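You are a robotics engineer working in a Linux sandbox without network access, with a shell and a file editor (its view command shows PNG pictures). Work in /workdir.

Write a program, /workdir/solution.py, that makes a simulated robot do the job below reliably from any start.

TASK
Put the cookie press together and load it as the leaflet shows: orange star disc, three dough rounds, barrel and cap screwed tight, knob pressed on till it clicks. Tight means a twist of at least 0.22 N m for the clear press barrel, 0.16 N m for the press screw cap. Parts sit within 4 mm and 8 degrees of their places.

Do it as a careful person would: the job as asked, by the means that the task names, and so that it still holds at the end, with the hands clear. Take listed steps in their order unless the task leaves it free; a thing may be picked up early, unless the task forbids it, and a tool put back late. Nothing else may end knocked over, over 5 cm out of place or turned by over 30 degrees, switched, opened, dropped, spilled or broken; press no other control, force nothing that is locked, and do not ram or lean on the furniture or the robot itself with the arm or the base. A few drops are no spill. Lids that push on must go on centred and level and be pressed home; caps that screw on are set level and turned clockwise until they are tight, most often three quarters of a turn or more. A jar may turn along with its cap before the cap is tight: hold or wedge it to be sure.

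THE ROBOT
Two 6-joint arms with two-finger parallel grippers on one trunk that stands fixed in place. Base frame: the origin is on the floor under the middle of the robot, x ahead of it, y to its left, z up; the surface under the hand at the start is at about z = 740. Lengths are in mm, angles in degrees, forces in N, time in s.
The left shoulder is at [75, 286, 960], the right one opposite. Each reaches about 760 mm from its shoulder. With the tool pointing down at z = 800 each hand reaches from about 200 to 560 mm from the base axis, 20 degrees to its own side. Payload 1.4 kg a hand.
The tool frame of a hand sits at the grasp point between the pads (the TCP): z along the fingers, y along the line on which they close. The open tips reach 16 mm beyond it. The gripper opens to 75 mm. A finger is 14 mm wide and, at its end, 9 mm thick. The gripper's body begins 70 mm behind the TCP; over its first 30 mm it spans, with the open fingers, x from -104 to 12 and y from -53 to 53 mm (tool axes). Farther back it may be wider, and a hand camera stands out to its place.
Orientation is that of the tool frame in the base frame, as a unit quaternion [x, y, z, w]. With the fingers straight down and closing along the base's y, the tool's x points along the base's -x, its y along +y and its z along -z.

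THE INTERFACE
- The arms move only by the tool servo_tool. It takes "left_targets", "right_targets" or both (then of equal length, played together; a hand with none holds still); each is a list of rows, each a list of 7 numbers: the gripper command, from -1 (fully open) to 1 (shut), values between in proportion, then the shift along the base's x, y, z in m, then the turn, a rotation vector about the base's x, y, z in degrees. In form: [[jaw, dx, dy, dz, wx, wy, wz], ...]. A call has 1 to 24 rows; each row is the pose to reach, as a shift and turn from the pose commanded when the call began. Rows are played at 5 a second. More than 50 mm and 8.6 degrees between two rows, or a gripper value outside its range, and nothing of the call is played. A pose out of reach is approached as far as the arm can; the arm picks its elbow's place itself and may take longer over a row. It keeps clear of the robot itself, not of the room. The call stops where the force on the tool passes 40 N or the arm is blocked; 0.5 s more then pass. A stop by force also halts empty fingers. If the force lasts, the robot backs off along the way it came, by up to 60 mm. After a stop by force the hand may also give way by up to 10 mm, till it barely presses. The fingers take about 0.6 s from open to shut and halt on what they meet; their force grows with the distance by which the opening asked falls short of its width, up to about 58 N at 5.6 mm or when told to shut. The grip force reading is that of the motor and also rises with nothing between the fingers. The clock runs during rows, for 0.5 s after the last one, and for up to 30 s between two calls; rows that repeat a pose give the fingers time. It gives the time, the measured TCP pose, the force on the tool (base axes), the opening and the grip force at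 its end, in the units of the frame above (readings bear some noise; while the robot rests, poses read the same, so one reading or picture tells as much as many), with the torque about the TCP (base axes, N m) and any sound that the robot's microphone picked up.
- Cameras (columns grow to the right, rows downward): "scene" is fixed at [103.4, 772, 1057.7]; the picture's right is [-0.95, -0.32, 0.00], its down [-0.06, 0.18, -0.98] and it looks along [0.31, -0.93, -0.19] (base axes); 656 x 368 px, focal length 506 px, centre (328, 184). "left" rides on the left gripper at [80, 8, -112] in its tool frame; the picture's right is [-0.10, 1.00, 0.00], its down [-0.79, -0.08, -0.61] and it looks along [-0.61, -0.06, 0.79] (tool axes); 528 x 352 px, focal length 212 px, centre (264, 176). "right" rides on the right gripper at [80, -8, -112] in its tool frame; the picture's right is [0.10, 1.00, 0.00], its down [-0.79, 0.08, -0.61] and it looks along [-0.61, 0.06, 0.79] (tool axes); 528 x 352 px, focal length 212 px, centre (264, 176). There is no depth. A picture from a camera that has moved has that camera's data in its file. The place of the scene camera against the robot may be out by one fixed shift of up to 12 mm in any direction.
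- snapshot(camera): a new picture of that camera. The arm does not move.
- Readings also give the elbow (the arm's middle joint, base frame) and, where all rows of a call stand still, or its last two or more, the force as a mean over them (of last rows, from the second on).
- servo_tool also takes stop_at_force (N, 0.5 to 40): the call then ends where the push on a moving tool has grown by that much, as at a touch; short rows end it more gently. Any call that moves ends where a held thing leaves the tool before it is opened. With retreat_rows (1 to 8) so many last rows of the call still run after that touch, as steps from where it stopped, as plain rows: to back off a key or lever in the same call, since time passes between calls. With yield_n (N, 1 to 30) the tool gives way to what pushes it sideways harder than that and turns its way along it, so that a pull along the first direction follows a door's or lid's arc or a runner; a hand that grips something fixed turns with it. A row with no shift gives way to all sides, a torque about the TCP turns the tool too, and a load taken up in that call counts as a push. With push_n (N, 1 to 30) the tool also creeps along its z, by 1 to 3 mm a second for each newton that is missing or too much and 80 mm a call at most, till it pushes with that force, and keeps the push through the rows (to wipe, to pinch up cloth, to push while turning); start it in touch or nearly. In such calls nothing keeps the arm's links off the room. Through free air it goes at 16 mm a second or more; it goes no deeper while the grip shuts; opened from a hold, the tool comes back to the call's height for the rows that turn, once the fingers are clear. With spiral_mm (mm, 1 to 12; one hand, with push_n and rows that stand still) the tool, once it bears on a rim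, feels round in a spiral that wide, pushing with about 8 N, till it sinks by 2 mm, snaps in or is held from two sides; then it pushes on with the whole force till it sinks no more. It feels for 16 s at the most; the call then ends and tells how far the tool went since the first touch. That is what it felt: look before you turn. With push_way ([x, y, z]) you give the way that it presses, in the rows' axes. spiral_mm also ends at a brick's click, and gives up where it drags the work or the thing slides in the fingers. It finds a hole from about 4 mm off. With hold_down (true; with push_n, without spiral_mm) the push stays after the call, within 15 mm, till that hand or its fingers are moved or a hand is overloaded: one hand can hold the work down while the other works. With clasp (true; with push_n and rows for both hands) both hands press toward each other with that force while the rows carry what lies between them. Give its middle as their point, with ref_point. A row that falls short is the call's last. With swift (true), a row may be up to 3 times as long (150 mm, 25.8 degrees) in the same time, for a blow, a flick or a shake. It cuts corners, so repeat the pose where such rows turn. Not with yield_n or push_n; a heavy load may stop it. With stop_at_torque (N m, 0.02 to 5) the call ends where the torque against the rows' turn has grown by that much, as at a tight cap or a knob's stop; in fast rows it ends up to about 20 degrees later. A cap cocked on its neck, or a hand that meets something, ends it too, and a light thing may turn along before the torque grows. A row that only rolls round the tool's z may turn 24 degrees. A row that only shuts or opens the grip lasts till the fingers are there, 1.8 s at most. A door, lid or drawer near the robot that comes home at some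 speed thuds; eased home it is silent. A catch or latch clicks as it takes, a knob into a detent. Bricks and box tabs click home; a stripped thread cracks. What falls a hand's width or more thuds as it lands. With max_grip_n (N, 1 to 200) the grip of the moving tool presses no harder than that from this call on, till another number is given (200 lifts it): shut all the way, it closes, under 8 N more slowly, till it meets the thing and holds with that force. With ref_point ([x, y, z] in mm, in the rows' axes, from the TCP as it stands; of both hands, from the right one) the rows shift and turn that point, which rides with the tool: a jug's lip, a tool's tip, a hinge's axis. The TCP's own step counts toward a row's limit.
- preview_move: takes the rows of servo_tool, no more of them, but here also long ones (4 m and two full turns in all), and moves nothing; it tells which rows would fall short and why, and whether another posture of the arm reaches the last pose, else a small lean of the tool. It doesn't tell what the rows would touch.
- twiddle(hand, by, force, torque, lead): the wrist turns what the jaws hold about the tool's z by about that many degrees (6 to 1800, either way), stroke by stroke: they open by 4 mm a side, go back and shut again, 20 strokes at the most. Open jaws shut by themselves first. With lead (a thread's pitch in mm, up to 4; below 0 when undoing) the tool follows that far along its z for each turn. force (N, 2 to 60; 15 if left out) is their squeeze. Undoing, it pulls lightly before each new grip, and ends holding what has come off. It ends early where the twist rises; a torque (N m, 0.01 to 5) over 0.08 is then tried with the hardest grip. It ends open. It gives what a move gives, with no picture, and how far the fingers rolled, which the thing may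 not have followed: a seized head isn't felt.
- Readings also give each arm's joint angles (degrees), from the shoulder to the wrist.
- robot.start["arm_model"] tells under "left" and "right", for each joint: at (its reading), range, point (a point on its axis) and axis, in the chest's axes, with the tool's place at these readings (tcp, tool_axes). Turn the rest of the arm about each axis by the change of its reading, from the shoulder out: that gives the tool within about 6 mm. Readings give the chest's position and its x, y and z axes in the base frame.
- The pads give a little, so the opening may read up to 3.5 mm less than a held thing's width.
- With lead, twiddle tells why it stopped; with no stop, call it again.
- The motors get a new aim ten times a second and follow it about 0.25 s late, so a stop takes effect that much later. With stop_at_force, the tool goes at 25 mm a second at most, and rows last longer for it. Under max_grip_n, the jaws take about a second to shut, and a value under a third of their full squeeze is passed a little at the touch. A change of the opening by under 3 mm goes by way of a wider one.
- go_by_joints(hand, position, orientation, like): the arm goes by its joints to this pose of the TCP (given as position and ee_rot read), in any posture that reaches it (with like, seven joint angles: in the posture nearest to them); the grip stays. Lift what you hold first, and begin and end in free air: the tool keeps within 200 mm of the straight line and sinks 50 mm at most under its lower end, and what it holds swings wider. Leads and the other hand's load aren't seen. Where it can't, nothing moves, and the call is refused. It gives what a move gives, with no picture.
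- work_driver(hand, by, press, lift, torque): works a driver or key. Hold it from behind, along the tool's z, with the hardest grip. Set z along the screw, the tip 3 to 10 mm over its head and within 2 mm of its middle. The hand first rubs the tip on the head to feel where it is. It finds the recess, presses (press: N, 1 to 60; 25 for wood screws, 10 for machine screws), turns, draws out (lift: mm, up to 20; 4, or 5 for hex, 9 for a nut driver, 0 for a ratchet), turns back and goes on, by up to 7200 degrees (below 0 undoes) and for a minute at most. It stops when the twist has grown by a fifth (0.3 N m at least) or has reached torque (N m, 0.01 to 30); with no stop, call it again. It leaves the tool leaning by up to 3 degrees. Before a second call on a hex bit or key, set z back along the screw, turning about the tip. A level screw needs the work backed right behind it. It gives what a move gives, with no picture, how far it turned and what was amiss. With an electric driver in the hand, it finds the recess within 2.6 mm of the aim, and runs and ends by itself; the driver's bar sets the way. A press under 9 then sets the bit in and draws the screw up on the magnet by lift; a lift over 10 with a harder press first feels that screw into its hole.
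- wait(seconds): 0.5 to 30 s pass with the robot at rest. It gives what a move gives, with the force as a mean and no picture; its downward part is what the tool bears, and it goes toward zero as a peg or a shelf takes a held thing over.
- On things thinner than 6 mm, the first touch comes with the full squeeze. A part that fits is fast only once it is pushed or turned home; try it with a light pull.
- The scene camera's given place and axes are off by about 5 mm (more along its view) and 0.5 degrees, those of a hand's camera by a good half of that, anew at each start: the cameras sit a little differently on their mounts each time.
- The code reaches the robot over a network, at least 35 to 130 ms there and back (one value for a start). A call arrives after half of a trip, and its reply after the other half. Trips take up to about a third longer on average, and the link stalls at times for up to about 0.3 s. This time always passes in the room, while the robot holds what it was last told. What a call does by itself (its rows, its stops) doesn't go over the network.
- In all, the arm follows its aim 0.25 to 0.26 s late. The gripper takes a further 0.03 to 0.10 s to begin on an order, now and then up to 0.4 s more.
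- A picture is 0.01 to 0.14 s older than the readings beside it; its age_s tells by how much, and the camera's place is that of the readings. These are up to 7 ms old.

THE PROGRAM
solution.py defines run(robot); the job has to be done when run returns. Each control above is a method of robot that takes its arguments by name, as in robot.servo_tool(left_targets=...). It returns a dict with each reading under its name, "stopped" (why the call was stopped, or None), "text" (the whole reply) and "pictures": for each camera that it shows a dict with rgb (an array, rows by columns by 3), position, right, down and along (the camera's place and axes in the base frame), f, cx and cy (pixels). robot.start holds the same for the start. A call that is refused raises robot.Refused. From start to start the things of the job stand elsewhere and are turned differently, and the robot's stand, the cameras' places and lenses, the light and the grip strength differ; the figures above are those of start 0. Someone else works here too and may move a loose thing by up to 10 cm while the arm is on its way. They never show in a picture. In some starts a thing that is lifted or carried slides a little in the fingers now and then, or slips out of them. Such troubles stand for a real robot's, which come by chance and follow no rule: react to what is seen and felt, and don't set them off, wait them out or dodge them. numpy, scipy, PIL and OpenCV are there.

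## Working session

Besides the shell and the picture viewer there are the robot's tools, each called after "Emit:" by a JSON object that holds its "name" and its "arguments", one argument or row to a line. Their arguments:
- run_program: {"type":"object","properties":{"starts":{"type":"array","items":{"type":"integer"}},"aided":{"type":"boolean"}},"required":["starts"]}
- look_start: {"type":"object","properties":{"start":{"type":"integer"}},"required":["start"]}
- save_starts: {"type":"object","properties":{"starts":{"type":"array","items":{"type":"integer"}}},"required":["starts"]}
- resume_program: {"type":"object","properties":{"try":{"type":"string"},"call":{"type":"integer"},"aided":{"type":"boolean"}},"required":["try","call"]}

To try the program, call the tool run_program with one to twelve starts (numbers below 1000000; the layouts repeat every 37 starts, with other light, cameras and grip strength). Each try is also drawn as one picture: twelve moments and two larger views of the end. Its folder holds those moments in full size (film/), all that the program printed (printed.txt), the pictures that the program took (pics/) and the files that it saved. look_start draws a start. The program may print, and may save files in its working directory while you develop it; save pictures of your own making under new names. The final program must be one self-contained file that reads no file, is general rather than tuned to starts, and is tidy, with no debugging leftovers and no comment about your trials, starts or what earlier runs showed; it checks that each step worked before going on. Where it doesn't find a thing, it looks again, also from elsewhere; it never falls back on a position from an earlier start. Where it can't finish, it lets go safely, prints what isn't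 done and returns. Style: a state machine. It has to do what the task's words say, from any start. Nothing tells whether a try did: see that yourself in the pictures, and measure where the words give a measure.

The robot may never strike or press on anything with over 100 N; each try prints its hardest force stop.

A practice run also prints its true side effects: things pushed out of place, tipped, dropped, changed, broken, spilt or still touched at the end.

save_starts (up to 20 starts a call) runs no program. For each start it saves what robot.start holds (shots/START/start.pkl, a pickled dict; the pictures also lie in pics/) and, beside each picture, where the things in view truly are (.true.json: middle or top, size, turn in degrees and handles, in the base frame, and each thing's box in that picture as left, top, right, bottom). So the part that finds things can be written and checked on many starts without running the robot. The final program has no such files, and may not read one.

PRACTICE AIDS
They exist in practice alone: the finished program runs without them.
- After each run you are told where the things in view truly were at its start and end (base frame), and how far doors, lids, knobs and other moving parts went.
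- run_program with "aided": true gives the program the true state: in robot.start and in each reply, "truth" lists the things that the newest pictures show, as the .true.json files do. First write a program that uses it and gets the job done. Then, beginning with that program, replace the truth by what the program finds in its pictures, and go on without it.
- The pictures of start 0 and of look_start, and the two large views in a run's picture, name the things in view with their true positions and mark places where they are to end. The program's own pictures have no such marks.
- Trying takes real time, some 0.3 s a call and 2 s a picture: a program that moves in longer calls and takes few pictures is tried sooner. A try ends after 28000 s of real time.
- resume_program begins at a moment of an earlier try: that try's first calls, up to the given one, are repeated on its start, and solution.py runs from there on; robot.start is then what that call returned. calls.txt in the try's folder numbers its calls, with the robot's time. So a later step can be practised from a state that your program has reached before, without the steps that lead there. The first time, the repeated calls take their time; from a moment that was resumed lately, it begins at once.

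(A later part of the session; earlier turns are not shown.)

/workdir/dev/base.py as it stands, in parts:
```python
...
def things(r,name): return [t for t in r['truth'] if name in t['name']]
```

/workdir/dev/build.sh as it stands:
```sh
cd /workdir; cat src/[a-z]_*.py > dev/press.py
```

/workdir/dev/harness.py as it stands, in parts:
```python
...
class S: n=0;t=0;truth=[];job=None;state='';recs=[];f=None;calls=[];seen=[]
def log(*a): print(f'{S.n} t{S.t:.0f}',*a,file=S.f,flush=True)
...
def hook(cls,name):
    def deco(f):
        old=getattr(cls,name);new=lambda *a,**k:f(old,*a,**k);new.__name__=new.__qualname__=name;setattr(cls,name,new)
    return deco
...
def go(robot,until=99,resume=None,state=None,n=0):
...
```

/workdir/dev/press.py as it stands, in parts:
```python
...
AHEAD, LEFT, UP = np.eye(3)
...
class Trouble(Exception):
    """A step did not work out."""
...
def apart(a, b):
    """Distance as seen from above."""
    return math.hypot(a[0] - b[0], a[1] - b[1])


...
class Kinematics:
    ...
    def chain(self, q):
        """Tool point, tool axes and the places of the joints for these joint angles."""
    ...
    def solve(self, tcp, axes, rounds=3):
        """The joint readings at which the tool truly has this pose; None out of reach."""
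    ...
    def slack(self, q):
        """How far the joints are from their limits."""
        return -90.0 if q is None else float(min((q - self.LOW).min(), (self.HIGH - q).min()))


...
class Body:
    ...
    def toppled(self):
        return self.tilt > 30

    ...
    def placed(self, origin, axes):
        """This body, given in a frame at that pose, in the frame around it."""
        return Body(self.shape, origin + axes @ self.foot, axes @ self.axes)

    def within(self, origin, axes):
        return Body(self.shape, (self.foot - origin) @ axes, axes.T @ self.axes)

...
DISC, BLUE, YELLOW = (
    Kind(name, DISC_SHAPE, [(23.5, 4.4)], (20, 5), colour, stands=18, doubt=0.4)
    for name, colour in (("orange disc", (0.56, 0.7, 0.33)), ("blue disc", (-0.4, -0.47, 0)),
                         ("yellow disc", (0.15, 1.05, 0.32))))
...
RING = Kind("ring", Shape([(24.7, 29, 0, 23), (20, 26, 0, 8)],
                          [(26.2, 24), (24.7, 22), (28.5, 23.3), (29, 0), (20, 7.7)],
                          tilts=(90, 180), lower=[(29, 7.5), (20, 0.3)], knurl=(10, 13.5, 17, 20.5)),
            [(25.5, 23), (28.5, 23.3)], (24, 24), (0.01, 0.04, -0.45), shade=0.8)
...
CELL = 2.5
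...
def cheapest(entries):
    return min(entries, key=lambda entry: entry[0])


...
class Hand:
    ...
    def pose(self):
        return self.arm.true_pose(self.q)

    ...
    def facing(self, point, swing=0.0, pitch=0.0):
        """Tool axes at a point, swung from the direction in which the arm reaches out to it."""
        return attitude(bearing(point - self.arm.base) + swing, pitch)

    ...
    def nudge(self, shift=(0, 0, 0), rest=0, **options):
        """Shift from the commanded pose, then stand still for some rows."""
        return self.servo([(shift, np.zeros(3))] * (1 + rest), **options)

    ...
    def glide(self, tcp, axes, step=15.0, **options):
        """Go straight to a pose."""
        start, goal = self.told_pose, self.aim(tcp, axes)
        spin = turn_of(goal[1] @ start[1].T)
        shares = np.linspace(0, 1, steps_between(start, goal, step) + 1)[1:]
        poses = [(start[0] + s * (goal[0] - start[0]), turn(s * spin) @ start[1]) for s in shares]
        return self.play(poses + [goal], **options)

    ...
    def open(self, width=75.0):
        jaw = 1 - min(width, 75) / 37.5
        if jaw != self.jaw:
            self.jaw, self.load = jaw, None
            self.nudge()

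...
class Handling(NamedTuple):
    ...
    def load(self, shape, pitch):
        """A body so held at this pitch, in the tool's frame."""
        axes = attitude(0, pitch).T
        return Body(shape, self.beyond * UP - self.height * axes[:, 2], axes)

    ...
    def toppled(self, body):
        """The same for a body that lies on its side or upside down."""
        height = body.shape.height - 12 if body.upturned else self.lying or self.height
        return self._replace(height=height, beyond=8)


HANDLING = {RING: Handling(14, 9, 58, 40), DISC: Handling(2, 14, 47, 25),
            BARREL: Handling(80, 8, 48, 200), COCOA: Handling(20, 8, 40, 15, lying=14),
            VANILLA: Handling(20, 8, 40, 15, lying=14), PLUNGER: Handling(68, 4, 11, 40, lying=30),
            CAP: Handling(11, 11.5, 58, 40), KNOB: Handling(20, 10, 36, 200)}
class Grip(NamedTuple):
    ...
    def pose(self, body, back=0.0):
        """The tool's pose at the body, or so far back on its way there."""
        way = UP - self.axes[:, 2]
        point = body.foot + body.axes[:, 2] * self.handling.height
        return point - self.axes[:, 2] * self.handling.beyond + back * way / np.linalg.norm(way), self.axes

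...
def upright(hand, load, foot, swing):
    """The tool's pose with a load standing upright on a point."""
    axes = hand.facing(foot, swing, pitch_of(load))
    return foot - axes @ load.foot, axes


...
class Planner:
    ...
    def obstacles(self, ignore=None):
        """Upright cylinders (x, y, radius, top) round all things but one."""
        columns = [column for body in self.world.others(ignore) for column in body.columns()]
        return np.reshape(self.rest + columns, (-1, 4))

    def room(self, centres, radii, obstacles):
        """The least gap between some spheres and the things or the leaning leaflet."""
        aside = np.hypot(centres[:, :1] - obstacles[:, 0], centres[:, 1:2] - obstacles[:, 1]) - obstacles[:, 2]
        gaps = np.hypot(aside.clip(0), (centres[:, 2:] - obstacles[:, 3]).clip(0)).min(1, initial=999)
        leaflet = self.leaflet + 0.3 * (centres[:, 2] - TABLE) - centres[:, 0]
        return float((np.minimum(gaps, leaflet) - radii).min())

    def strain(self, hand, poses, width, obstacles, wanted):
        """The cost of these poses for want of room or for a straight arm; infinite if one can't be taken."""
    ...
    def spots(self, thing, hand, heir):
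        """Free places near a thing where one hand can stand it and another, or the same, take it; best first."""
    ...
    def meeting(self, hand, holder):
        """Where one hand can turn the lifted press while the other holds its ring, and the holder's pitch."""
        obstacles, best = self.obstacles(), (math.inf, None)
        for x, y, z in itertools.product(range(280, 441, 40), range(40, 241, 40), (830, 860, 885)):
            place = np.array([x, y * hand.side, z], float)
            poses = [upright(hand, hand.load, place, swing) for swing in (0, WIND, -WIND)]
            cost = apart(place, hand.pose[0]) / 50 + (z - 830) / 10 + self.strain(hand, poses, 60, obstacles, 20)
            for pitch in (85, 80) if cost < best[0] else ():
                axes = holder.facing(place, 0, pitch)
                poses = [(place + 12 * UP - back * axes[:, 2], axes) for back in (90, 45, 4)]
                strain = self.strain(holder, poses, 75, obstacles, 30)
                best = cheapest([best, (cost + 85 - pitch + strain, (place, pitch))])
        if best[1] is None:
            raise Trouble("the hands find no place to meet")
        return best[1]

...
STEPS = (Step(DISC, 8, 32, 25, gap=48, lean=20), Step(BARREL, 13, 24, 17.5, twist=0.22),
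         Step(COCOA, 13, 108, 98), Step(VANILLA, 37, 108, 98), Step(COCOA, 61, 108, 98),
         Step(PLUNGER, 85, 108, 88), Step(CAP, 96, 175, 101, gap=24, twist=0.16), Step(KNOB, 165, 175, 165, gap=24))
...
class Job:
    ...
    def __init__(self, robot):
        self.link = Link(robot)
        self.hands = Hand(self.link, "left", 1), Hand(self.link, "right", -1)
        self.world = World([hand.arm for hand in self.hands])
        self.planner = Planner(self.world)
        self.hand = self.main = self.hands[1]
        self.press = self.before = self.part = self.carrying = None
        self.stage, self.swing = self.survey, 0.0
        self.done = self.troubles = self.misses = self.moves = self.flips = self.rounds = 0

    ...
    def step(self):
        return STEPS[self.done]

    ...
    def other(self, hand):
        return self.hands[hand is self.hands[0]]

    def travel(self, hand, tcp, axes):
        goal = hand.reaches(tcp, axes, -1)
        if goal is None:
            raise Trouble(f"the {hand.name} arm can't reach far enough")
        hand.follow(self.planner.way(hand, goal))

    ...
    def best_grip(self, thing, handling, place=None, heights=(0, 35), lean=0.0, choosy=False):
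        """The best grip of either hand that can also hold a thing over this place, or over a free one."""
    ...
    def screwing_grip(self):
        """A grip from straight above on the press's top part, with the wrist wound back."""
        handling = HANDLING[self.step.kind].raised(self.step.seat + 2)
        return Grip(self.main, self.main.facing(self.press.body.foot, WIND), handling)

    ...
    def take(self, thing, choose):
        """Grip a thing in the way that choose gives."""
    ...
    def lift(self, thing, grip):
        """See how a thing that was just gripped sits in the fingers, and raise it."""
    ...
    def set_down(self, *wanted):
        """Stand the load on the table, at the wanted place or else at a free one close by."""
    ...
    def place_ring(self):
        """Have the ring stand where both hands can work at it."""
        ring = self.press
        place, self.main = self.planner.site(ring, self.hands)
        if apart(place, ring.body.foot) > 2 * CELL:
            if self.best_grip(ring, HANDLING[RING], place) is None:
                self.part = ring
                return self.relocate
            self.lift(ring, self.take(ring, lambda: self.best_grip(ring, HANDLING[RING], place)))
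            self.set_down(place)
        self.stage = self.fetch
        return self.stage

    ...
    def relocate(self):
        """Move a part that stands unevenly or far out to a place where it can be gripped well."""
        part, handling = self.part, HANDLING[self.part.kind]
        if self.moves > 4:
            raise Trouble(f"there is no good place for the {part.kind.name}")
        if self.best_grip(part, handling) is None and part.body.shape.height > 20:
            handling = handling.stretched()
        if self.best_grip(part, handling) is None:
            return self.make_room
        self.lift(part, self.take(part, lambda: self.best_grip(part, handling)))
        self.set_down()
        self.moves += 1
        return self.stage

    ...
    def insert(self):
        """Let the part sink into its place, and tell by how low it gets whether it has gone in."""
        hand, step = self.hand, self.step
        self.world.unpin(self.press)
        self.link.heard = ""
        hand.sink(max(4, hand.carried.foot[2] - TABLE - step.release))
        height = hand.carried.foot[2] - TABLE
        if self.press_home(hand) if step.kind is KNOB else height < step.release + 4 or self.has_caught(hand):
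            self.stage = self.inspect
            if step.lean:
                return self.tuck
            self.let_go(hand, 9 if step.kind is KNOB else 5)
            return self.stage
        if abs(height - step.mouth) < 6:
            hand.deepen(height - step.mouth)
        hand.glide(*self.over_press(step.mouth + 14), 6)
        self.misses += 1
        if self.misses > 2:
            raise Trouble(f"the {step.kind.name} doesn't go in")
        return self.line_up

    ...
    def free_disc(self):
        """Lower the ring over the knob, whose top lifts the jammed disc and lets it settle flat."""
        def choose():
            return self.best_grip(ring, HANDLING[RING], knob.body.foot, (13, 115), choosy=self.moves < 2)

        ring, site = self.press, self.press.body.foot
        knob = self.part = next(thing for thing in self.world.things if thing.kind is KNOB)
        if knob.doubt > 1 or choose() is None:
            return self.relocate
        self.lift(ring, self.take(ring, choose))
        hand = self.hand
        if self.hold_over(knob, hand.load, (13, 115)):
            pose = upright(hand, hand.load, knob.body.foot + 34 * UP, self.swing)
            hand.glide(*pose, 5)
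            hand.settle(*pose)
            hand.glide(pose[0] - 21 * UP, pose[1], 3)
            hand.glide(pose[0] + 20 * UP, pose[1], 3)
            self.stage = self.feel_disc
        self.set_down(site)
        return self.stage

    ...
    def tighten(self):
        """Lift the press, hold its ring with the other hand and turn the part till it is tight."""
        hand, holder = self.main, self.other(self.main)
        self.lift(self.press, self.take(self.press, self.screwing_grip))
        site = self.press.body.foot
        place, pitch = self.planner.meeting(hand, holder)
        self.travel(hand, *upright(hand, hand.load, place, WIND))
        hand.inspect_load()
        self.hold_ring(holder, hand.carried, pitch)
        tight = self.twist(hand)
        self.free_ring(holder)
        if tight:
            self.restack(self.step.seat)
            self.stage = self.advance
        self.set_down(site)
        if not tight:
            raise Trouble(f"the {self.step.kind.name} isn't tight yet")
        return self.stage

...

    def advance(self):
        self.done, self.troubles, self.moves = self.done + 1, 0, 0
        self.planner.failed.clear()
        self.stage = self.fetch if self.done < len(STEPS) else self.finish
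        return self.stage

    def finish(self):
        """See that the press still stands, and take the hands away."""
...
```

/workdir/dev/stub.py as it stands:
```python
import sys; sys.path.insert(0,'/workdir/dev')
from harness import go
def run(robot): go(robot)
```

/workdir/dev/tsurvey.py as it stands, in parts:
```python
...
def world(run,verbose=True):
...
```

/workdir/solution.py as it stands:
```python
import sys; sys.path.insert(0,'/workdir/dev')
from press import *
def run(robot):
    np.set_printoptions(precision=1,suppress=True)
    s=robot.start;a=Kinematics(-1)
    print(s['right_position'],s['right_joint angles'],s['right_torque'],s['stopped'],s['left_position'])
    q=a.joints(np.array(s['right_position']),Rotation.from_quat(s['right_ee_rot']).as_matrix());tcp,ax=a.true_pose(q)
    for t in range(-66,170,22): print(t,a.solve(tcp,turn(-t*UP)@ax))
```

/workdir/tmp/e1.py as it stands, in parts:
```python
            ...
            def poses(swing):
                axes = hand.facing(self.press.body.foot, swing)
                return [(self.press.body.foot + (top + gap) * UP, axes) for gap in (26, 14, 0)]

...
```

Emit:
{"name": "resume_program", "arguments": {
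  "try": "062_start200",
  "call": 424
}}

```text
start 200: the program ran to its end; ended at 706 s after 0 calls; force stops 1, the hardest at 40 N; side effects: none; picture: runs/064_start200/film.png
truly, at the start (base frame, mm): press foot ring middle [510.0, -18.0, 752.0], turned -93.0 degrees; orange star disc middle [294.0, 49.0, 760.0], turned -84.0 degrees; cocoa dough round middle [530.0, -269.0, 752.0], turned -159.0 degrees; vanilla dough round middle [204.0, -79.0, 752.0], turned 127.0 degrees; cocoa dough round middle [239.0, -277.0, 752.0], turned 148.0 degrees; press plunger middle [280.0, -104.0, 785.0], turned 57.0 degrees; clear press barrel middle [410.0, 146.0, 787.0], turned 50.0 degrees; press screw cap middle [539.0, -147.0, 748.0], turned 144.0 degrees; red press knob middle [383.0, -88.0, 754.0], turned -89.0 degrees; yellow flower disc middle [214.0, 41.0, 760.0], turned -84.0 degrees; wooden disc rest middle [294.0, 49.0, 749.0], turned -84.0 degrees; blue clover disc middle [373.0, 57.0, 760.0], turned -84.0 degrees; small white board middle [313.0, -186.0, 743.0], turned -90.0 degrees; clear square lid middle [283.0, -472.0, 760.0], turned -90.0 degrees; brown carton middle [238.0, 314.0, 754.0], turned -86.0 degrees; yellow carton middle [348.0, 314.0, 754.0], turned -95.0 degrees
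truly, at the end (base frame, mm): press foot ring middle [385.0, -24.0, 752.0], turned 106.0 degrees; orange star disc middle [385.0, -24.0, 750.0], turned -45.0 degrees; cocoa dough round middle [547.0, -259.0, 752.0], turned -163.0 degrees; vanilla dough round middle [204.0, -79.0, 752.0], turned 127.0 degrees; cocoa dough round middle [239.0, -277.0, 752.0], turned 148.0 degrees; press plunger middle [273.0, -78.0, 753.0], turned -172.0 degrees; clear press barrel middle [284.0, -12.0, 764.0], turned 82.0 degrees; press screw cap middle [539.0, -147.0, 748.0], turned 144.0 degrees; red press knob middle [423.0, -73.0, 754.0], turned -86.0 degrees; blue clover disc middle [373.0, 57.0, 760.0], turned -84.0 degrees; small white board middle [322.0, -183.0, 743.0], turned -91.0 degrees; wooden disc rest middle [294.0, 49.0, 749.0], turned -84.0 degrees; leaflet middle [717.0, -31.0, 873.0], turned -91.0 degrees; yellow flower disc middle [214.0, 41.0, 760.0], turned -84.0 degrees; green carton middle [458.0, 314.0, 754.0], turned -87.0 degrees; clear square lid middle [283.0, -472.0, 760.0], turned -90.0 degrees
truly, parts that move: pink cookie mailer right inner wall turns from 90 (shut) to 0 (open) degrees: -0 at the start, -0 to -0 on the way, -0 at the end; pink cookie mailer right back ear turns from 90 (shut) to 0 (open) degrees: 0 at the start, 0 to 0 on the way, 0 at the end; pink cookie mailer right lid wing turns from 90 (shut) to 0 (open) degrees: 0 at the start, 0 to 0 on the way, 0 at the end; pink cookie mailer back wall turns from 90 (shut) to 0 (open) degrees: -0 at the start, -0 to -0 on the way, -0 at the end
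[444.0, -228.1, 1061.9] [2.7, 11.9, 0.0, 75.7, 80.1, 85.0, 117.6] [0.02, 0.02, 0.0] None [442.7, -76.2, 900.2]
-66 [  0.5  43.1  27.5 109.2  77.4  48.7]
-44 [-0.4 28.4 52.4 94.3 78.2 70.3]
-22 [ 0.2 18.8 66.5 85.4 80.7 93.2]
0 [  2.8  11.9  75.7  80.1  85.1 117.6]
22 [  7.    8.1  80.3  78.3  90.6 143.2]
44 [ 12.2   8.   80.4  80.1  96.3 169.8]
66 [  16.9   11.6   75.9   84.9  100.5 -163.5]
88 [  20.2   18.4   66.9   92.3  102.4 -137.7]
110 [  21.6   27.8   53.3  101.7  102.1 -113.7]
132 [ 21.3  41.6  30.3 115.2 100.  -91.7]
154 None
```

```bash
cd /workdir; cp dev/stub.py solution.py; cat dev/falls.py | cut -c1-220; cat > tmp/meet.py <<'E'
import sys,pickle,glob,re; sys.path.insert(0,'/workdir/dev')
from harness import *
for d in sorted(glob.glob('/workdir/runs/063_*')):
    out=[]
    for l in open(d+'/log.txt'):
        if ' TIGHTEN ' in l:
            J=pickle.load(open(f'{d}/job_{l.split()[0]}.pkl','rb'));h=J.main;o=J.other(h)
            g=J.screwing_grip();h.load=J.press.body.within(*g.pose(J.press.body));J.world.things.remove(J.press)
            q=h.arm.solve(*g.pose(J.press.body,50));t,a,_=h.arm.chain(q);J.link.now=dict(J.link.now);J.link.now[h.name+'_position']=t;J.link.now[h.name+'_ee_rot']=Rotation.from_matrix(a).as_quat()
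            p,pitch=J.planner.meeting(h,o);q=h.arm.solve(*upright(h,h.load,p,0))
            out.append(f'{l.split()[3]} {h.name[0]} {p.astype(int)} {pitch} slack {h.arm.slack(q):.0f} elbow {q[2]:.0f}')
    print(d[-3:],' | '.join(out))
E
python3 tmp/meet.py
```

```text
"""dev: topple parts on purpose, then have the program find and right them"""
from harness import *
from drops import topple
def quarter(J,t,goal):
    Pl=J.planner;H=HANDLING[t.kind];b=t.body
    H=H.toppled(b) if b.toppled else H._replace(beyond=8,height=max(12,H.lying or H.height))
    def choose():
        b=t.body;best=(math.inf,None);ob=Pl.obstacles(t)
        for h,a,p in itertools.product(J.hands,(0,180) if b.toppled else range(0,360,15),range(-35,51,5)):
            g=Grip(h,attitude(bearing(b.axes[:,2])+a,p),H)
            if -43<pitch_of(stand_in(b.within(*g.pose(b)),goal))<58: best=cheapest([best,(Pl.access(g,b,ob),g)])
        return best[1]
    if choose() is None: log('NO GRIP',t.kind.name);return False
    J.lift(t,J.take(t,choose));h=J.hand;px=stand_in(h.load,goal)
    for place in Pl.spots(t,h,J.main):
        def sequel(pose):
            b=h.load.placed(*pose);b=Body(b.shape,b.foot+b.axes[:,2]*b.shape.height,b.axes@about(0,180))
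            c=J.righting(t,b)[0]
            return c if c<90 else math.inf
        c,sw=Pl.delivery(h,px,place,(0,35),sequel=sequel if 180 in t.kind.shape.tilts and goal<150 else lambda p:S.rng.uniform(0,25))
        if sw is not None: break
    else: J.set_down();return False
    J.travel(h,*upright(h,px,place+35*UP,sw));h.glide(*upright(h,px,place+12*UP,sw),6);h.sink(12)
    t.body=min(t.kind.shape.postures(np.append(h.carried.middle[:2],740)),key=lambda b:-b.axes[:,2]@h.carried.axes[:,2]);t.fallen=True
    J.world.things.append(t);J.let_go(h);return True
def collect(robot):
    S.f=open('log.txt','w');S.until=99;rb=Rec(robot);J=S.job=Job(rb)
    S.rng=rng=np.random.default_rng(int(abs(robot.start['left_position'][0])*100))
    try:
        J.survey();J.main=J.planner.site(J.press,J.hands)[1];J.stage=None
        for kind in [(BARREL,PLUNGER)[rng.integers(2)],(KNOB,KNOB,VANILLA)[rng.integers(3)],(CAP,CAP,RING)[rng.integers(3)]]:
            t=min((t for t in J.world.things if t.kind is kind),key=lambda t:abs(t.body.foot[0]-430));S.state='drop';J.moves=J.troubles=J.flips=0
            try:
                if kind in(CAP,RING,VANILLA):
                    if not quarter(J,t,90): continue
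                    if kind is not VANILLA and rng.random()<.7: quarter(J,t,180)
                    t.body=Body(kind.shape,np.append(t.body.middle[:2]+rng.normal(size=2)*25,740))
                elif not topple(J,t,rng,{BARREL:70,PLUNGER:90,KNOB:rng.choice([45,70,130])}[kind]): continue
            except Trouble as e: log('TROUBLE (setup)',e)
            J.run(J.recover);log('RESULT',kind.name,show(true_of(kind.name,t.body.middle)),t.fallen)
            if t.fallen: break
        dump(J);log('END')
    except Exception: traceback.print_exc(file=S.f);S.f.flush();print(traceback.format_exc()[-600:])
    finally:
        for r,v,_ in S.seen:
            w=slim(v);w.rgb=cv2.imencode('.png',w.rgb)[1];w.free=cv2.imencode('.png',w.free)[1];S.recs.append(dict(r,view=w))
        pickle.dump((S.recs,S.calls),open('recs.pkl','wb'))
Job.TRIES=3
129 barrel l [400 200 860] 85 slack 8 elbow 71 | cap l [400 200 860] 85 slack 4 elbow 66
130 barrel r [ 320 -200  860] 85 slack 15 elbow 96 | cap r [ 360 -160  860] 85 slack 7 elbow 77
131 barrel l [320 160 860] 85 slack 15 elbow 92 | cap l [320 160 860] 85 slack 12 elbow 88
132 barrel l [320 160 860] 85 slack 14 elbow 91 | cap l [400 160 860] 85 slack 2 elbow 62
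133 barrel l [360 200 860] 85 slack 14 elbow 85 | cap l [360 200 860] 85 slack 10 elbow 81
134 barrel r [ 360 -160  860] 85 slack 9 elbow 80 | cap r [ 360 -160  860] 85 slack 5 elbow 75
135 barrel r [ 400 -120  860] 85 slack 6 elbow 60 | cap r [ 360 -160  860] 85 slack 9 elbow 77
136 barrel r [ 360 -160  860] 85 slack 10 elbow 79 | cap r [ 360 -160  860] 85 slack 6 elbow 74
137 barrel l [400 160 860] 85 slack 7 elbow 65 | cap l [400 160 860] 85 slack 3 elbow 59
138 barrel l [320 160 860] 85 slack 17 elbow 93 | barrel l [320 160 860] 85 slack 17 elbow 93 | cap l [320 160 860] 85 slack 13 elbow 89
139 barrel l [280 200 860] 85 slack 14 elbow 106 | cap l [360 120 860] 85 slack 3 elbow 70
200 barrel r [ 400 -160  860] 85 slack 9 elbow 66 | cap r [ 400 -160  860] 85 slack 5 elbow 61
```

```bash
cd /workdir; cat > tmp/e.py <<'E'
import sys; sys.path.insert(0,'dev'); from ed import *
sub(F,"""            cost = apart(place, hand.pose[0]) / 50 + (z - 830) / 10 + self.strain(hand, poses, 60, obstacles, 20)
""","""            cost = apart(place, hand.pose[0]) / 50 + (z - 830) / 10 + self.strain(hand, poses, 60, obstacles, 20)
            cost += max(0, 10 - hand.arm.slack(hand.arm.solve(*poses[0]))) ** 2 / 4
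""")
sub(G,"""        self.stage, self.swing = self.survey, 0.0
""","""        self.stage, self.swing, self.site = self.survey, 0.0, None
""")
sub(G,"""        place, self.main = self.planner.site(ring, self.hands)
        if apart(place, ring.body.foot) > 2 * CELL:
            if self.best_grip(ring, HANDLING[RING], place) is None:
                self.part = ring
                return self.relocate
            self.lift(ring, self.take(ring, lambda: self.best_grip(ring, HANDLING[RING], place)))
            self.set_down(place)
""","""        self.site, self.main = self.planner.site(ring, self.hands)
        if apart(self.site, ring.body.foot) > 2 * CELL:
            if self.best_grip(ring, HANDLING[RING], self.site) is None:
                self.part = ring
                return self.relocate
            self.lift(ring, self.take(ring, lambda: self.best_grip(ring, HANDLING[RING], self.site)))
            self.set_down(self.site)
""")
sub(G,"""        part, handling = self.part, HANDLING[self.part.kind]
""","""        part, handling = self.part, HANDLING[RING if self.part is self.press else self.part.kind]
""")
sub(G,"""        ring, site = self.press, self.press.body.foot
        knob =""","""        ring = self.press
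        knob =""")
sub(G,"""            self.stage = self.feel_disc
        self.set_down(site)
""","""            self.stage = self.inspect
        self.set_down(self.site)
""")
sub(G,"""        self.lift(self.press, self.take(self.press, self.screwing_grip))
        site = self.press.body.foot
""","""        self.lift(self.press, self.take(self.press, self.screwing_grip))
""")
sub(G,"""        self.set_down(site)
        if not tight:""","""        self.set_down(self.site)
        if not tight:""")
sub(G,"""    def advance(self):
        self.done, self.troubles, self.moves = self.done + 1, 0, 0
        self.planner.failed.clear()
        self.stage = self.fetch if self.done < len(STEPS) else self.finish
""","""    def advance(self):
        \"\"\"Go on to the next step; a ring that has strayed is put right before the barrel goes on.\"\"\"
        strayed = self.step.kind is DISC and apart(self.site, self.press.body.foot) > 35
        self.done, self.troubles, self.moves = self.done + 1, 0, 0
        self.planner.failed.clear()
        self.stage = self.place_ring if strayed else self.fetch if self.done < len(STEPS) else self.finish
""")
E
python3 tmp/e.py; sh dev/build.sh; python3 tmp/meet.py; cat dev/drops.py | sed -n 1,16p | cut -c1-200
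```

```text
129 barrel l [360 200 860] 85 slack 12 elbow 84 | cap l [360 240 860] 85 slack 9 elbow 83
130 barrel r [ 320 -200  860] 85 slack 15 elbow 96 | cap r [ 320 -200  860] 85 slack 11 elbow 92
131 barrel l [320 160 860] 85 slack 15 elbow 92 | cap l [320 160 860] 85 slack 12 elbow 88
132 barrel l [320 160 860] 85 slack 14 elbow 91 | cap l [320 160 860] 85 slack 10 elbow 88
133 barrel l [360 200 860] 85 slack 14 elbow 85 | cap l [360 200 860] 85 slack 10 elbow 81
134 barrel r [ 360 -160  860] 85 slack 9 elbow 80 | cap r [ 320 -200  860] 85 slack 9 elbow 91
135 barrel r [ 360 -160  860] 85 slack 13 elbow 81 | cap r [ 360 -160  860] 85 slack 9 elbow 77
136 barrel r [ 360 -160  860] 85 slack 10 elbow 79 | cap r [ 320 -200  860] 85 slack 10 elbow 91
137 barrel l [400 160 860] 85 slack 7 elbow 65 | cap l [360 160 830] 80 slack 15 elbow 82
138 barrel l [320 160 860] 85 slack 17 elbow 93 | barrel l [320 160 860] 85 slack 17 elbow 93 | cap l [320 160 860] 85 slack 13 elbow 89
139 barrel l [280 200 860] 85 slack 14 elbow 106 | cap l [320 200 860] 85 slack 9 elbow 93
200 barrel r [ 400 -160  860] 85 slack 9 elbow 66 | cap r [ 360 -200  860] 85 slack 11 elbow 80
"""dev: topple parts on purpose, to have pictures of them"""
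from harness import *
import harness
def topple(J,t,rng,total):
    P=J.planner;H=HANDLING[t.kind]
    def choose():
        for ps in ((-30,),(-20,),(-10,),PITCHES):
            g=cheapest([P.grip(h,t,H,dict.fromkeys(ps,0)) for h in J.hands])[1]
            if g: return g
    J.lift(t,J.take(t,choose));h=J.hand;p1=pitch_of(h.load);t.body=h.carried
    obst=P.obstacles();best=(math.inf,None)
    for place in itertools.islice(P.spots(t,h,h),4):
        for sw in rng.permutation(np.arange(-90,91,15)):
            axes=h.facing(place,sw,min(105,p1+total));b=h.load.placed(np.zeros(3),axes)
            low=min(b.circle(r,z,16)[:,2].min() for _,r,lo,hi in b.shape.solids for z in(lo,hi))
            for up in range(15,160,10):
```

```bash
cd /workdir; cat > tmp/e.py <<'E'
import sys; sys.path.insert(0,'dev'); from ed import *
sub(G,"""        ring = self.press
        knob =""","""        ring, origin = self.press, self.press.body.foot
        knob =""")
sub(G,"""            self.stage = self.inspect
        self.set_down(self.site)
""","""            self.stage = self.inspect
        self.set_down(origin)
""")
sub(G,"""        self.lift(self.press, self.take(self.press, self.screwing_grip))
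""","""        self.lift(self.press, self.take(self.press, self.screwing_grip))
        origin = self.press.body.foot
""")
sub(G,"""        self.set_down(self.site)
        if not tight:""","""        self.set_down(origin)
        if not tight:""")
E
python3 tmp/e.py; sh dev/build.sh; sed -n 17,40p dev/drops.py | cut -c1-220; grep -n "def righting" -A3 src/g_job.py
```

```text
                tcp=place-[b.middle[0],b.middle[1],low-up]
                c=P.strain(h,[(tcp,axes)],75,obst,24)
                if c<20: best=cheapest([best,(up+rng.uniform(0,15),(tcp,axes))]);break
        if best[1]: break
    if not best[1]: J.set_down();return False
    J.travel(h,*best[1]);h.lost=h.carried;h.open();h.nudge(rest=8)
    log('DROPPED',t.kind.name,'tilt %.0f'%h.lost.tilt,h.lost.middle)
    return True
def collect(robot):
    S.f=open('log.txt','w');S.until=99;rb=Rec(robot);J=S.job=Job(rb)
    rng=np.random.default_rng(int(abs(robot.start['left_position'][0])*100))
    try:
        J.survey();J.main=J.hands[0]
        for kind,total in ((CAP,130),(RING,130),(KNOB,rng.choice([70,130])),(BARREL,70),(PLUNGER,90),(COCOA,88),(VANILLA,88)):
            try:
                t=next(t for t in J.world.things if t.kind is kind);S.state='drop'
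                if not topple(J,t,rng,total): continue
                h=J.hand;J.carrying=None;h.withdraw(HOVER);lost=h.lost
                R=math.hypot(kind.shape.radius,kind.shape.height/2)
                blob=Kind('blob',Shape([(0,R,0,2*kind.shape.radius)],[(R,0)]),[]);u=Thing(blob,Body(blob.shape,[*lost.middle[:2],740]));J.world.things.append(u)
                for k in range(2):
                    S.state=f'fallen {kind.name} {k}';J.visit(u);tr=true_of(kind.name,u.body.middle)
                    log('  FELL',kind.name,show(tr),'by %.0f'%apart(tr['centre'],lost.middle) if tr else '')
                    S.seen[-1][0].update(things=[(x.kind,x.body) for x in J.world.things],lost=lost)
190:    def righting(self, thing, body):
191-        handling = HANDLING.get(thing.kind) or self.screwing_grip().handling
192-        return self.planner.righting(self.hands, thing, body, handling)
193-
```

```bash
cd /workdir; cat > dev/pressfall.py <<'E'
"""dev: topple the press on purpose when it is lifted for tightening"""
from harness import *
S.toppled=set()
@hook(Planner,'meeting')
def _(old,Pl,h,holder):
    J=S.job
    if J.done in S.toppled or J.done not in S.which: return old(Pl,h,holder)
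    S.toppled.add(J.done);rng=np.random.default_rng(S.n);t=J.press;ob=Pl.obstacles();best=(math.inf,None)
    for place in itertools.islice(Pl.spots(t,h,h),6):
        for sw in np.arange(-105,106,15):
            for p in (45,-35):
                axes=h.facing(place,sw,p);b=h.load.placed(np.zeros(3),axes);tcp=place-b.base+8*UP
                c=Pl.strain(h,[(tcp,axes),(tcp+40*UP,axes)],75,ob,24)
                tip=place+b.axes[:,2]*[1,1,0]/np.linalg.norm(b.axes[:2,2])*np.array([[0],[40],[80]])
                c+=max(0,45-Pl.room(tip+20*UP,np.zeros(3),ob))
                best=cheapest([best,(c+rng.uniform(0,10),(tcp,axes))])
    tcp,axes=best[1];J.travel(h,tcp+40*UP,axes);h.glide(tcp,axes);h.lost=h.carried;h.open();h.nudge(rest=10)
    log('DROPPED tilt %.0f'%h.lost.tilt,h.lost.middle);raise Trouble('test drop')
def test(robot,which,until=99):
    S.which=which;go(robot,until)
E
cat > solution.py <<'E'
import sys; sys.path.insert(0,'/workdir/dev')
from pressfall import test
def run(robot): test(robot,(1,),2)
E
```

```text
(no output)
```

Emit:
{"name": "run_program", "arguments": {
  "starts": [1,5,6,23],
  "aided": true
}}

```text
start 1: the program ran to its end; ended at 488 s after 221 calls; force stops 0; side effects: none; picture: runs/065_start1/film.png
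truly, at the start (base frame, mm): press foot ring middle [346.0, -60.0, 752.0], turned 25.0 degrees; orange star disc middle [356.0, 92.0, 760.0], turned -91.0 degrees; cocoa dough round middle [277.0, -237.0, 755.0], turned 75.0 degrees; vanilla dough round middle [268.0, 4.0, 752.0], turned 9.0 degrees; cocoa dough round middle [452.0, -15.0, 752.0], turned -141.0 degrees; press plunger middle [419.0, 244.0, 785.0], turned 63.0 degrees; clear press barrel middle [507.0, -277.0, 787.0], turned 51.0 degrees; press screw cap middle [554.0, -149.0, 748.0], turned 169.0 degrees; red press knob middle [587.0, 148.0, 754.0], turned -43.0 degrees; yellow flower disc middle [276.0, 93.0, 760.0], turned -91.0 degrees; wooden disc rest middle [356.0, 92.0, 749.0], turned -91.0 degrees; small white board middle [363.0, -186.0, 743.0], turned -90.0 degrees; blue clover disc middle [436.0, 90.0, 760.0], turned -91.0 degrees; brown carton middle [288.0, 314.0, 754.0], turned -86.0 degrees; yellow carton middle [398.0, 314.0, 754.0], turned -95.0 degrees; clear square lid middle [333.0, -472.0, 760.0], turned -90.0 degrees
truly, at the end (base frame, mm): press foot ring middle [397.0, -97.0, 752.0], turned -8.0 degrees; orange star disc middle [398.0, -98.0, 750.0], turned -98.0 degrees; cocoa dough round middle [277.0, -237.0, 755.0], turned 75.0 degrees; vanilla dough round middle [268.0, 4.0, 752.0], turned 9.0 degrees; cocoa dough round middle [452.0, -15.0, 752.0], turned -141.0 degrees; press plunger middle [419.0, 244.0, 785.0], turned 63.0 degrees; clear press barrel middle [397.0, -97.0, 800.0], turned 178.0 degrees; press screw cap middle [554.0, -149.0, 748.0], turned 169.0 degrees; red press knob middle [587.0, 148.0, 754.0], turned -43.0 degrees; small white board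 middle [363.0, -186.0, 743.0], turned -90.0 degrees; blue clover disc middle [436.0, 90.0, 760.0], turned -91.0 degrees; wooden disc rest middle [356.0, 92.0, 749.0], turned -91.0 degrees; yellow flower disc middle [276.0, 93.0, 760.0], turned -91.0 degrees; brown carton middle [288.0, 314.0, 754.0], turned -86.0 degrees; pink cookie mailer right inner wall middle [350.0, 423.0, 741.0], turned to -0.0 degrees (shut 90.0, open 0.0); pink cookie mailer right wall top middle [350.0, 454.0, 741.0], turned to -0.0 degrees (shut 90.0, open 0.0)
truly, parts that move: pink cookie mailer right inner wall turns from 90 (shut) to 0 (open) degrees: -0 at the start, -0 to -0 on the way, -0 at the end; pink cookie mailer right wall top turns from 90 (shut) to 0 (open) degrees: -0 at the start, -0 to -0 on the way, -0 at the end; pink cookie mailer right outer wall turns from 90 (shut) to 0 (open) degrees: -0 at the start, -0 to -0 on the way, -0 at the end; pink cookie mailer right front ear turns from 90 (shut) to 0 (open) degrees: -0 at the start, -0 to -0 on the way, -0 at the end; pink cookie mailer right back ear turns from 90 (shut) to 0 (open) degrees: 0 at the start, 0 to 0 on the way, 0 at the end
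tighten: test drop
done 2 t 487.7 cpu 174 rss 242

start 5: the program ran to its end; ended at 445 s after 226 calls; force stops 0; side effects: none; picture: runs/065_start5/film.png
truly, at the start (base frame, mm): press foot ring middle [434.0, -35.0, 752.0], turned 62.0 degrees; orange star disc middle [393.0, 116.0, 760.0], turned -87.0 degrees; cocoa dough round middle [337.0, -139.0, 758.0], turned 107.0 degrees; vanilla dough round middle [385.0, -240.0, 752.0], turned -27.0 degrees; cocoa dough round middle [487.0, -149.0, 758.0], turned -106.0 degrees; press plunger middle [572.0, 40.0, 785.0], turned 178.0 degrees; clear press barrel middle [314.0, 22.0, 787.0], turned 17.0 degrees; press screw cap middle [611.0, -176.0, 748.0], turned -164.0 degrees; red press knob middle [499.0, 281.0, 754.0], turned -171.0 degrees; yellow flower disc middle [313.0, 112.0, 760.0], turned -87.0 degrees; wooden disc rest middle [393.0, 116.0, 749.0], turned -87.0 degrees; small white board middle [437.0, -139.0, 743.0], turned -87.0 degrees; blue clover disc middle [473.0, 120.0, 760.0], turned -87.0 degrees; brown carton middle [338.0, 364.0, 754.0], turned -86.0 degrees; yellow carton middle [448.0, 364.0, 754.0], turned -95.0 degrees; clear square lid middle [383.0, -422.0, 760.0], turned -90.0 degrees
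truly, at the end (base frame, mm): press foot ring middle [382.0, -52.0, 752.0], turned 9.0 degrees; orange star disc middle [382.0, -54.0, 750.0], turned -143.0 degrees; cocoa dough round middle [337.0, -139.0, 758.0], turned 107.0 degrees; vanilla dough round middle [385.0, -240.0, 752.0], turned -27.0 degrees; cocoa dough round middle [487.0, -149.0, 758.0], turned -106.0 degrees; press plunger middle [572.0, 40.0, 785.0], turned 178.0 degrees; clear press barrel middle [382.0, -52.0, 800.0], turned 171.0 degrees; press screw cap middle [611.0, -176.0, 748.0], turned -164.0 degrees; red press knob middle [499.0, 281.0, 754.0], turned -171.0 degrees; small white board middle [437.0, -139.0, 743.0], turned -87.0 degrees; yellow flower disc middle [313.0, 112.0, 760.0], turned -87.0 degrees; wooden disc rest middle [393.0, 116.0, 749.0], turned -87.0 degrees; blue clover disc middle [473.0, 120.0, 760.0], turned -87.0 degrees; brown carton middle [338.0, 364.0, 754.0], turned -86.0 degrees; pink cookie mailer right front ear middle [321.0, 547.0, 741.0], turned to -0.0 degrees (shut 90.0, open 0.0); pink cookie mailer right inner wall middle [400.0, 473.0, 741.0], turned to -0.0 degrees (shut 90.0, open 0.0)
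truly, parts that move: pink cookie mailer right inner wall turns from 90 (shut) to 0 (open) degrees: -0 at the start, -0 to -0 on the way, -0 at the end; pink cookie mailer right front ear turns from 90 (shut) to 0 (open) degrees: -0 at the start, -0 to -0 on the way, -0 at the end; pink cookie mailer right wall top turns from 90 (shut) to 0 (open) degrees: -0 at the start, -0 to -0 on the way, -0 at the end; pink cookie mailer right outer wall turns from 90 (shut) to 0 (open) degrees: -0 at the start, -0 to -0 on the way, -0 at the end; pink cookie mailer front wall turns from 90 (shut) to 0 (open) degrees: 0 at the start, 0 to 0 on the way, 0 at the end
place_ring: the right hand lost its load
tighten: test drop
done 2 t 444.6 cpu 103 rss 223

start 6: the program ran to its end; ended at 1167 s after 444 calls; force stops 0; side effects: none; picture: runs/065_start6/film.png
truly, at the start (base frame, mm): press foot ring middle [416.0, -41.0, 752.0], turned 37.0 degrees; orange star disc middle [368.0, 114.0, 760.0], turned -90.0 degrees; cocoa dough round middle [293.0, -53.0, 752.0], turned 28.0 degrees; vanilla dough round middle [432.0, -221.0, 752.0], turned 165.0 degrees; cocoa dough round middle [339.0, 219.0, 752.0], turned 18.0 degrees; press plunger middle [499.0, 13.0, 785.0], turned -91.0 degrees; clear press barrel middle [534.0, -218.0, 787.0], turned -16.0 degrees; press screw cap middle [548.0, -107.0, 748.0], turned 85.0 degrees; red press knob middle [594.0, 198.0, 754.0], turned -65.0 degrees; yellow flower disc middle [288.0, 114.0, 760.0], turned -90.0 degrees; wooden disc rest middle [368.0, 114.0, 749.0], turned -90.0 degrees; clear square lid middle [333.0, -422.0, 760.0], turned -90.0 degrees; blue clover disc middle [448.0, 114.0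, 760.0], turned -90.0 degrees; clear gift box middle [333.0, -622.0, 758.0], turned -90.0 degrees; brown carton middle [288.0, 364.0, 754.0], turned -86.0 degrees; red divider strip middle [466.0, -527.0, 760.0], turned -90.0 degrees
truly, at the end (base frame, mm): press foot ring middle [496.0, 165.0, 756.0], turned -6.0 degrees; orange star disc middle [497.0, 166.0, 755.0], turned -51.0 degrees; cocoa dough round middle [293.0, -53.0, 752.0], turned 28.0 degrees; vanilla dough round middle [432.0, -221.0, 752.0], turned 165.0 degrees; cocoa dough round middle [339.0, 219.0, 752.0], turned 18.0 degrees; press plunger middle [499.0, 13.0, 785.0], turned -91.0 degrees; clear press barrel middle [499.0, 172.0, 805.0], turned 59.0 degrees; press screw cap middle [548.0, -107.0, 748.0], turned 85.0 degrees; red press knob middle [594.0, 198.0, 754.0], turned -65.0 degrees; brown carton middle [288.0, 364.0, 754.0], turned -86.0 degrees; clear square lid middle [333.0, -422.0, 760.0], turned -90.0 degrees; pink cookie mailer right inner wall middle [350.0, 473.0, 741.0], turned to -0.0 degrees (shut 90.0, open 0.0); yellow carton middle [398.0, 364.0, 754.0], turned -95.0 degrees; pink cookie mailer right wall top middle [350.0, 504.0, 741.0], turned to -0.0 degrees (shut 90.0, open 0.0); pink cookie mailer right outer wall middle [350.0, 536.0, 741.0], turned to -0.0 degrees (shut 90.0, open 0.0); clear gift box middle [333.0, -622.0, 758.0], turned -90.0 degrees
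truly, parts that move: pink cookie mailer right inner wall turns from 90 (shut) to 0 (open) degrees: -0 at the start, -0 to -0 on the way, -0 at the end; pink cookie mailer right wall top turns from 90 (shut) to 0 (open) degrees: -0 at the start, -0 to -0 on the way, -0 at the end; pink cookie mailer right outer wall turns from 90 (shut) to 0 (open) degrees: -0 at the start, -0 to -0 on the way, -0 at the end; pink cookie mailer right front ear turns from 90 (shut) to 0 (open) degrees: -0 at the start, -0 to -0 on the way, -0 at the end
tighten: test drop
recover: the press is nowhere to be seen
recover: the press is nowhere to be seen
recover: the press is nowhere to be seen
recover: the press is nowhere to be seen
recover: the press is nowhere to be seen
recover: the press is nowhere to be seen
recover: the press is nowhere to be seen
not done: barrel, cocoa round, vanilla round, cocoa round, plunger, cap, knob
done 1 t 1167.3 cpu 3963 rss 441

start 23: the program ran to its end; ended at 1145 s after 435 calls; force stops 0; side effects: none; picture: runs/065_start23/film.png
truly, at the start (base frame, mm): press foot ring middle [285.0, -76.0, 752.0], turned -103.0 degrees; orange star disc middle [344.0, 69.0, 760.0], turned -89.0 degrees; cocoa dough round middle [243.0, -272.0, 752.0], turned -140.0 degrees; vanilla dough round middle [455.0, -104.0, 752.0], turned -171.0 degrees; cocoa dough round middle [508.0, 117.0, 752.0], turned 69.0 degrees; press plunger middle [582.0, -72.0, 785.0], turned -16.0 degrees; clear press barrel middle [362.0, 242.0, 787.0], turned -123.0 degrees; press screw cap middle [528.0, -254.0, 748.0], turned 24.0 degrees; red press knob middle [355.0, 0.0, 754.0], turned 93.0 degrees; yellow flower disc middle [264.0, 68.0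, 760.0], turned -89.0 degrees; wooden disc rest middle [344.0, 69.0, 749.0], turned -89.0 degrees; small white board middle [363.0, -186.0, 743.0], turned -90.0 degrees; blue clover disc middle [424.0, 70.0, 760.0], turned -89.0 degrees; brown carton middle [288.0, 314.0, 754.0], turned -86.0 degrees; yellow carton middle [398.0, 314.0, 754.0], turned -95.0 degrees; green carton middle [508.0, 314.0, 754.0], turned -87.0 degrees
truly, at the end (base frame, mm): press foot ring middle [265.0, -25.0, 769.0], turned -142.0 degrees; orange star disc middle [264.0, -24.0, 767.0], turned -145.0 degrees; cocoa dough round middle [243.0, -272.0, 752.0], turned -140.0 degrees; vanilla dough round middle [455.0, -104.0, 752.0], turned -171.0 degrees; cocoa dough round middle [508.0, 117.0, 752.0], turned 69.0 degrees; press plunger middle [582.0, -72.0, 785.0], turned -16.0 degrees; clear press barrel middle [295.0, -64.0, 766.0], turned 34.0 degrees; press screw cap middle [528.0, -254.0, 748.0], turned 24.0 degrees; red press knob middle [355.0, 0.0, 754.0], turned 93.0 degrees; brown carton middle [288.0, 314.0, 754.0], turned -86.0 degrees; clear square lid middle [333.0, -472.0, 760.0], turned -90.0 degrees; pink cookie mailer right front ear middle [271.0, 497.0, 741.0], turned to -0.0 degrees (shut 90.0, open 0.0); pink cookie mailer right inner wall middle [350.0, 423.0, 741.0], turned to -0.0 degrees (shut 90.0, open 0.0); pink cookie mailer right wall top middle [350.0, 454.0, 741.0], turned to -0.0 degrees (shut 90.0, open 0.0); pink cookie mailer right outer wall middle [350.0, 486.0, 741.0], turned to -0.0 degrees (shut 90.0, open 0.0); yellow carton middle [398.0, 314.0, 754.0], turned -95.0 degrees
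truly, parts that move: pink cookie mailer right inner wall turns from 90 (shut) to 0 (open) degrees: -0 at the start, -0 to -0 on the way, -0 at the end; pink cookie mailer right wall top turns from 90 (shut) to 0 (open) degrees: -0 at the start, -0 to -0 on the way, -0 at the end; pink cookie mailer right outer wall turns from 90 (shut) to 0 (open) degrees: -0 at the start, -0 to -0 on the way, -0 at the end; pink cookie mailer right back ear turns from 90 (shut) to 0 (open) degrees: 0 at the start, 0 to 0 on the way, 0 at the end; pink cookie mailer right front ear turns from 90 (shut) to 0 (open) degrees: -0 at the start, -0 to -0 on the way, -0 at the end; pink cookie mailer front wall turns from 90 (shut) to 0 (open) degrees: 0 at the start, 0 to 0 on the way, 0 at the end
line_up: the ring has left its place
tighten: test drop
recover: the press is nowhere to be seen
recover: the press is nowhere to be seen
recover: the press is nowhere to be seen
recover: the press is nowhere to be seen
recover: the press is nowhere to be seen
recover: the press is nowhere to be seen
recover: the press is nowhere to be seen
not done: barrel, cocoa round, vanilla round, cocoa round, plunger, cap, knob
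done 1 t 1144.5 cpu 4066 rss 442
```

```bash
cd /workdir; for s in 1 5 6 23; do echo == $s; grep -A7 DROPPED runs/065_start$s/log.txt | grep -v "^[0-9]* t[0-9]*    \. " | cut -c1-150; done; grep EXAMINE runs/065_start23/log.txt | sed -n 3,6p | cut -c1-150; grep -v "^[0-9]* t[0-9]*    \. \|settle" runs/065_start23/log.txt | sed -n 3,34p | cut -c1-150
```

```text
== 1
137 t248 DROPPED tilt 45 [434.1 -85.6 808.1]
137 t248 TROUBLE test drop
137 t248 RECOVER barrel
144 t259   EXAMINE press q0.22 [377.7 -93.8 769. ] T90 h180 true [413, -98, 769] y-80 T93 z732 cpu 76 rss 214
150 t299   EXAMINE press q0.24 [377.1 -94.3 769. ] T90 h180 true [413, -98, 769] y-80 T93 z732 cpu 127 rss 242
152 t332   measure press True q0.30 [431.2 -94.7 769. ] moved [-0.4 -0.4  0. ] true [413, -98, 769] y-80 T93 z732 
152 t332 SET_UPRIGHT barrel
157 t345   measure press True q0.37 [430.3 -94.2 769. ] moved [-0.9  0.6  0. ] true [413, -98, 769] y-80 T93 z732 
== 5
178 t330 DROPPED tilt 35 [346.5 -42.6 809.2]
178 t330 TROUBLE test drop
178 t330 RECOVER barrel
186 t344   EXAMINE press q0.34 [375.3 -55.1 794.5] T0 h0 true [377, -55, 752] y-17 T0 z740 cpu 98 rss 223
188 t376   measure press True q0.47 [375.6 -56.  740. ] moved [ 0.  -0.1  0. ] true [377, -55, 752] y-17 T0 z740 
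188 t376 SET_UPRIGHT barrel
188 t376 TIGHTEN barrel
== 6
161 t295 DROPPED tilt 35 [502.2 201.5 809.6]
161 t295 TROUBLE test drop
161 t295 RECOVER barrel
169 t311   EXAMINE press q0.21 [504.1 167.  794.5] T0 h0 true [496, 165, 756] y-6 T9 z739 cpu 77 rss 218
198 t382   EXAMINE press q0.21 [503.1 167.7 800.5] T0 h0 true [496, 165, 756] y-6 T9 z739 cpu 659 rss 354
198 t382 TROUBLE the press is nowhere to be seen
198 t382 RECOVER barrel
206 t427   EXAMINE press q0.21 [503.  167.6 800.5] T0 h0 true [496, 165, 756] y-6 T9 z739 cpu 694 rss 354
== 23
162 t294 DROPPED tilt 45 [259.9 -12.9 805.7]
162 t294 TROUBLE test drop
162 t294 RECOVER barrel
169 t307   EXAMINE press q0.18 [251.7  56.6 769. ] T90 h0 true [265, -25, 769] y-142 T93 z732 cpu 77 rss 220
198 t379   EXAMINE press q0.17 [291.7 -57.  769. ] T90 h-53 true [265, -25, 769] y-142 T93 z732 cpu 674 rss 356
198 t379 TROUBLE the press is nowhere to be seen
198 t379 RECOVER barrel
205 t421   EXAMINE press q0.18 [291.7 -57.7 769. ] T90 h-53 true [265, -25, 769] y-142 T93 z732 cpu 709 rss 356
205 t421   EXAMINE press q0.18 [291.7 -57.7 769. ] T90 h-53 true [265, -25, 769] y-142 T93 z732 cpu 709 rss 356
232 t490   EXAMINE press q0.20 [291.6 -58.4 769. ] T90 h-53 true [265, -25, 769] y-142 T93 z732 cpu 1275 rss 360
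239 t530   EXAMINE press q0.18 [291.7 -57.6 769. ] T90 h-53 true [265, -25, 769] y-142 T93 z732 cpu 1310 rss 360
264 t595   EXAMINE press q0.19 [ 640.  -102.3  775. ] T90 h177 true [265, -25, 769] y-142 T93 z732 cpu 1808 rss 363
30 t44 FETCH orange disc
33 t78   measure orange disc True q0.60 [343.3  70.8 758.3] moved [-0.9  0.3  0. ] true [344, 69, 760] y-89 T0 z758 
39 t87 LINE_UP orange disc
41 t90   measure ring False q0.16 [286.4 -75.  740.1] moved [0. 0. 0.] true [285, -76, 752] y-103 T0 z740 ERR ora r out 0.5 side -0.2 z 0.1 pitch 20 T
41 t90   TRACE ring False [286.4 -75.  740.1] true [285, -76, 752] y-103 T0 z740
41 t90 TROUBLE the ring has left its place
41 t90 RECOVER orange disc
46 t97   SUNK orange disc to 2.3 want 0
50 t101   measure orange disc True q0.66 [362.7 -87.5 740. ] moved [-0.7  0.4  0. ] true [363, -90, 742] y-76 T0 z740 
53 t106   measure ring True q0.48 [285.9 -74.4 740.1] moved [-0.4  0.5  0. ] true [285, -76, 752] y-103 T0 z740 
53 t106 SET_UPRIGHT orange disc
53 t106 FETCH orange disc
56 t111   measure orange disc True q0.69 [363.7 -89.3 740. ] moved [ 0.3 -1.1  0. ] true [363, -90, 742] y-76 T0 z740 
62 t120 LINE_UP orange disc
64 t123   measure ring True q0.41 [286.1 -74.1 740.1] moved [-0.3  0.9  0. ] true [285, -76, 752] y-103 T0 z740 ERR ora r out -0.6 side 0.2 z 0.9 pitc
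69 t132 INSERT orange disc
72 t135   SUNK orange disc to 23.2 want 25
72 t135 TUCK orange disc
81 t145 INSPECT orange disc
84 t148   measure press True q0.49 [289.6 -72.3 740. ] moved [-0.1  0.1  0. ] true [289, -74, 752] y-104 T0 z740 
84 t148   filling orange disc
84 t148 FEEL_DISC orange disc
98 t175 FETCH barrel
102 t183   measure barrel True q0.50 [362.7 243.1 739.9] moved [-0.2  0.1  0. ] true [362, 242, 787] y-123 T0 z740 
108 t191 LINE_UP barrel
110 t196   measure press True q0.42 [290.1 -72.2 740. ] moved [0.3 0.1 0. ] true [289, -74, 752] y-104 T0 z740 ERR bar l out 0.7 side 0.8 z -0.5 pitch
112 t200 INSERT barrel
115 t203   SUNK barrel to 17.8 want 17.5
118 t207 INSPECT barrel
121 t210   measure press True q0.42 [290.  -71.5 740. ] moved [-0.1 -0.4  0. ] true [289, -73, 752] y-104 T0 z740 
121 t210 RUN_DOWN barrel
127 t224   measure press True q0.45 [289.6 -70.9 740. ] moved [-0.4  0.5  0. ] true [289, -73, 752] y-104 T0 z740 
```

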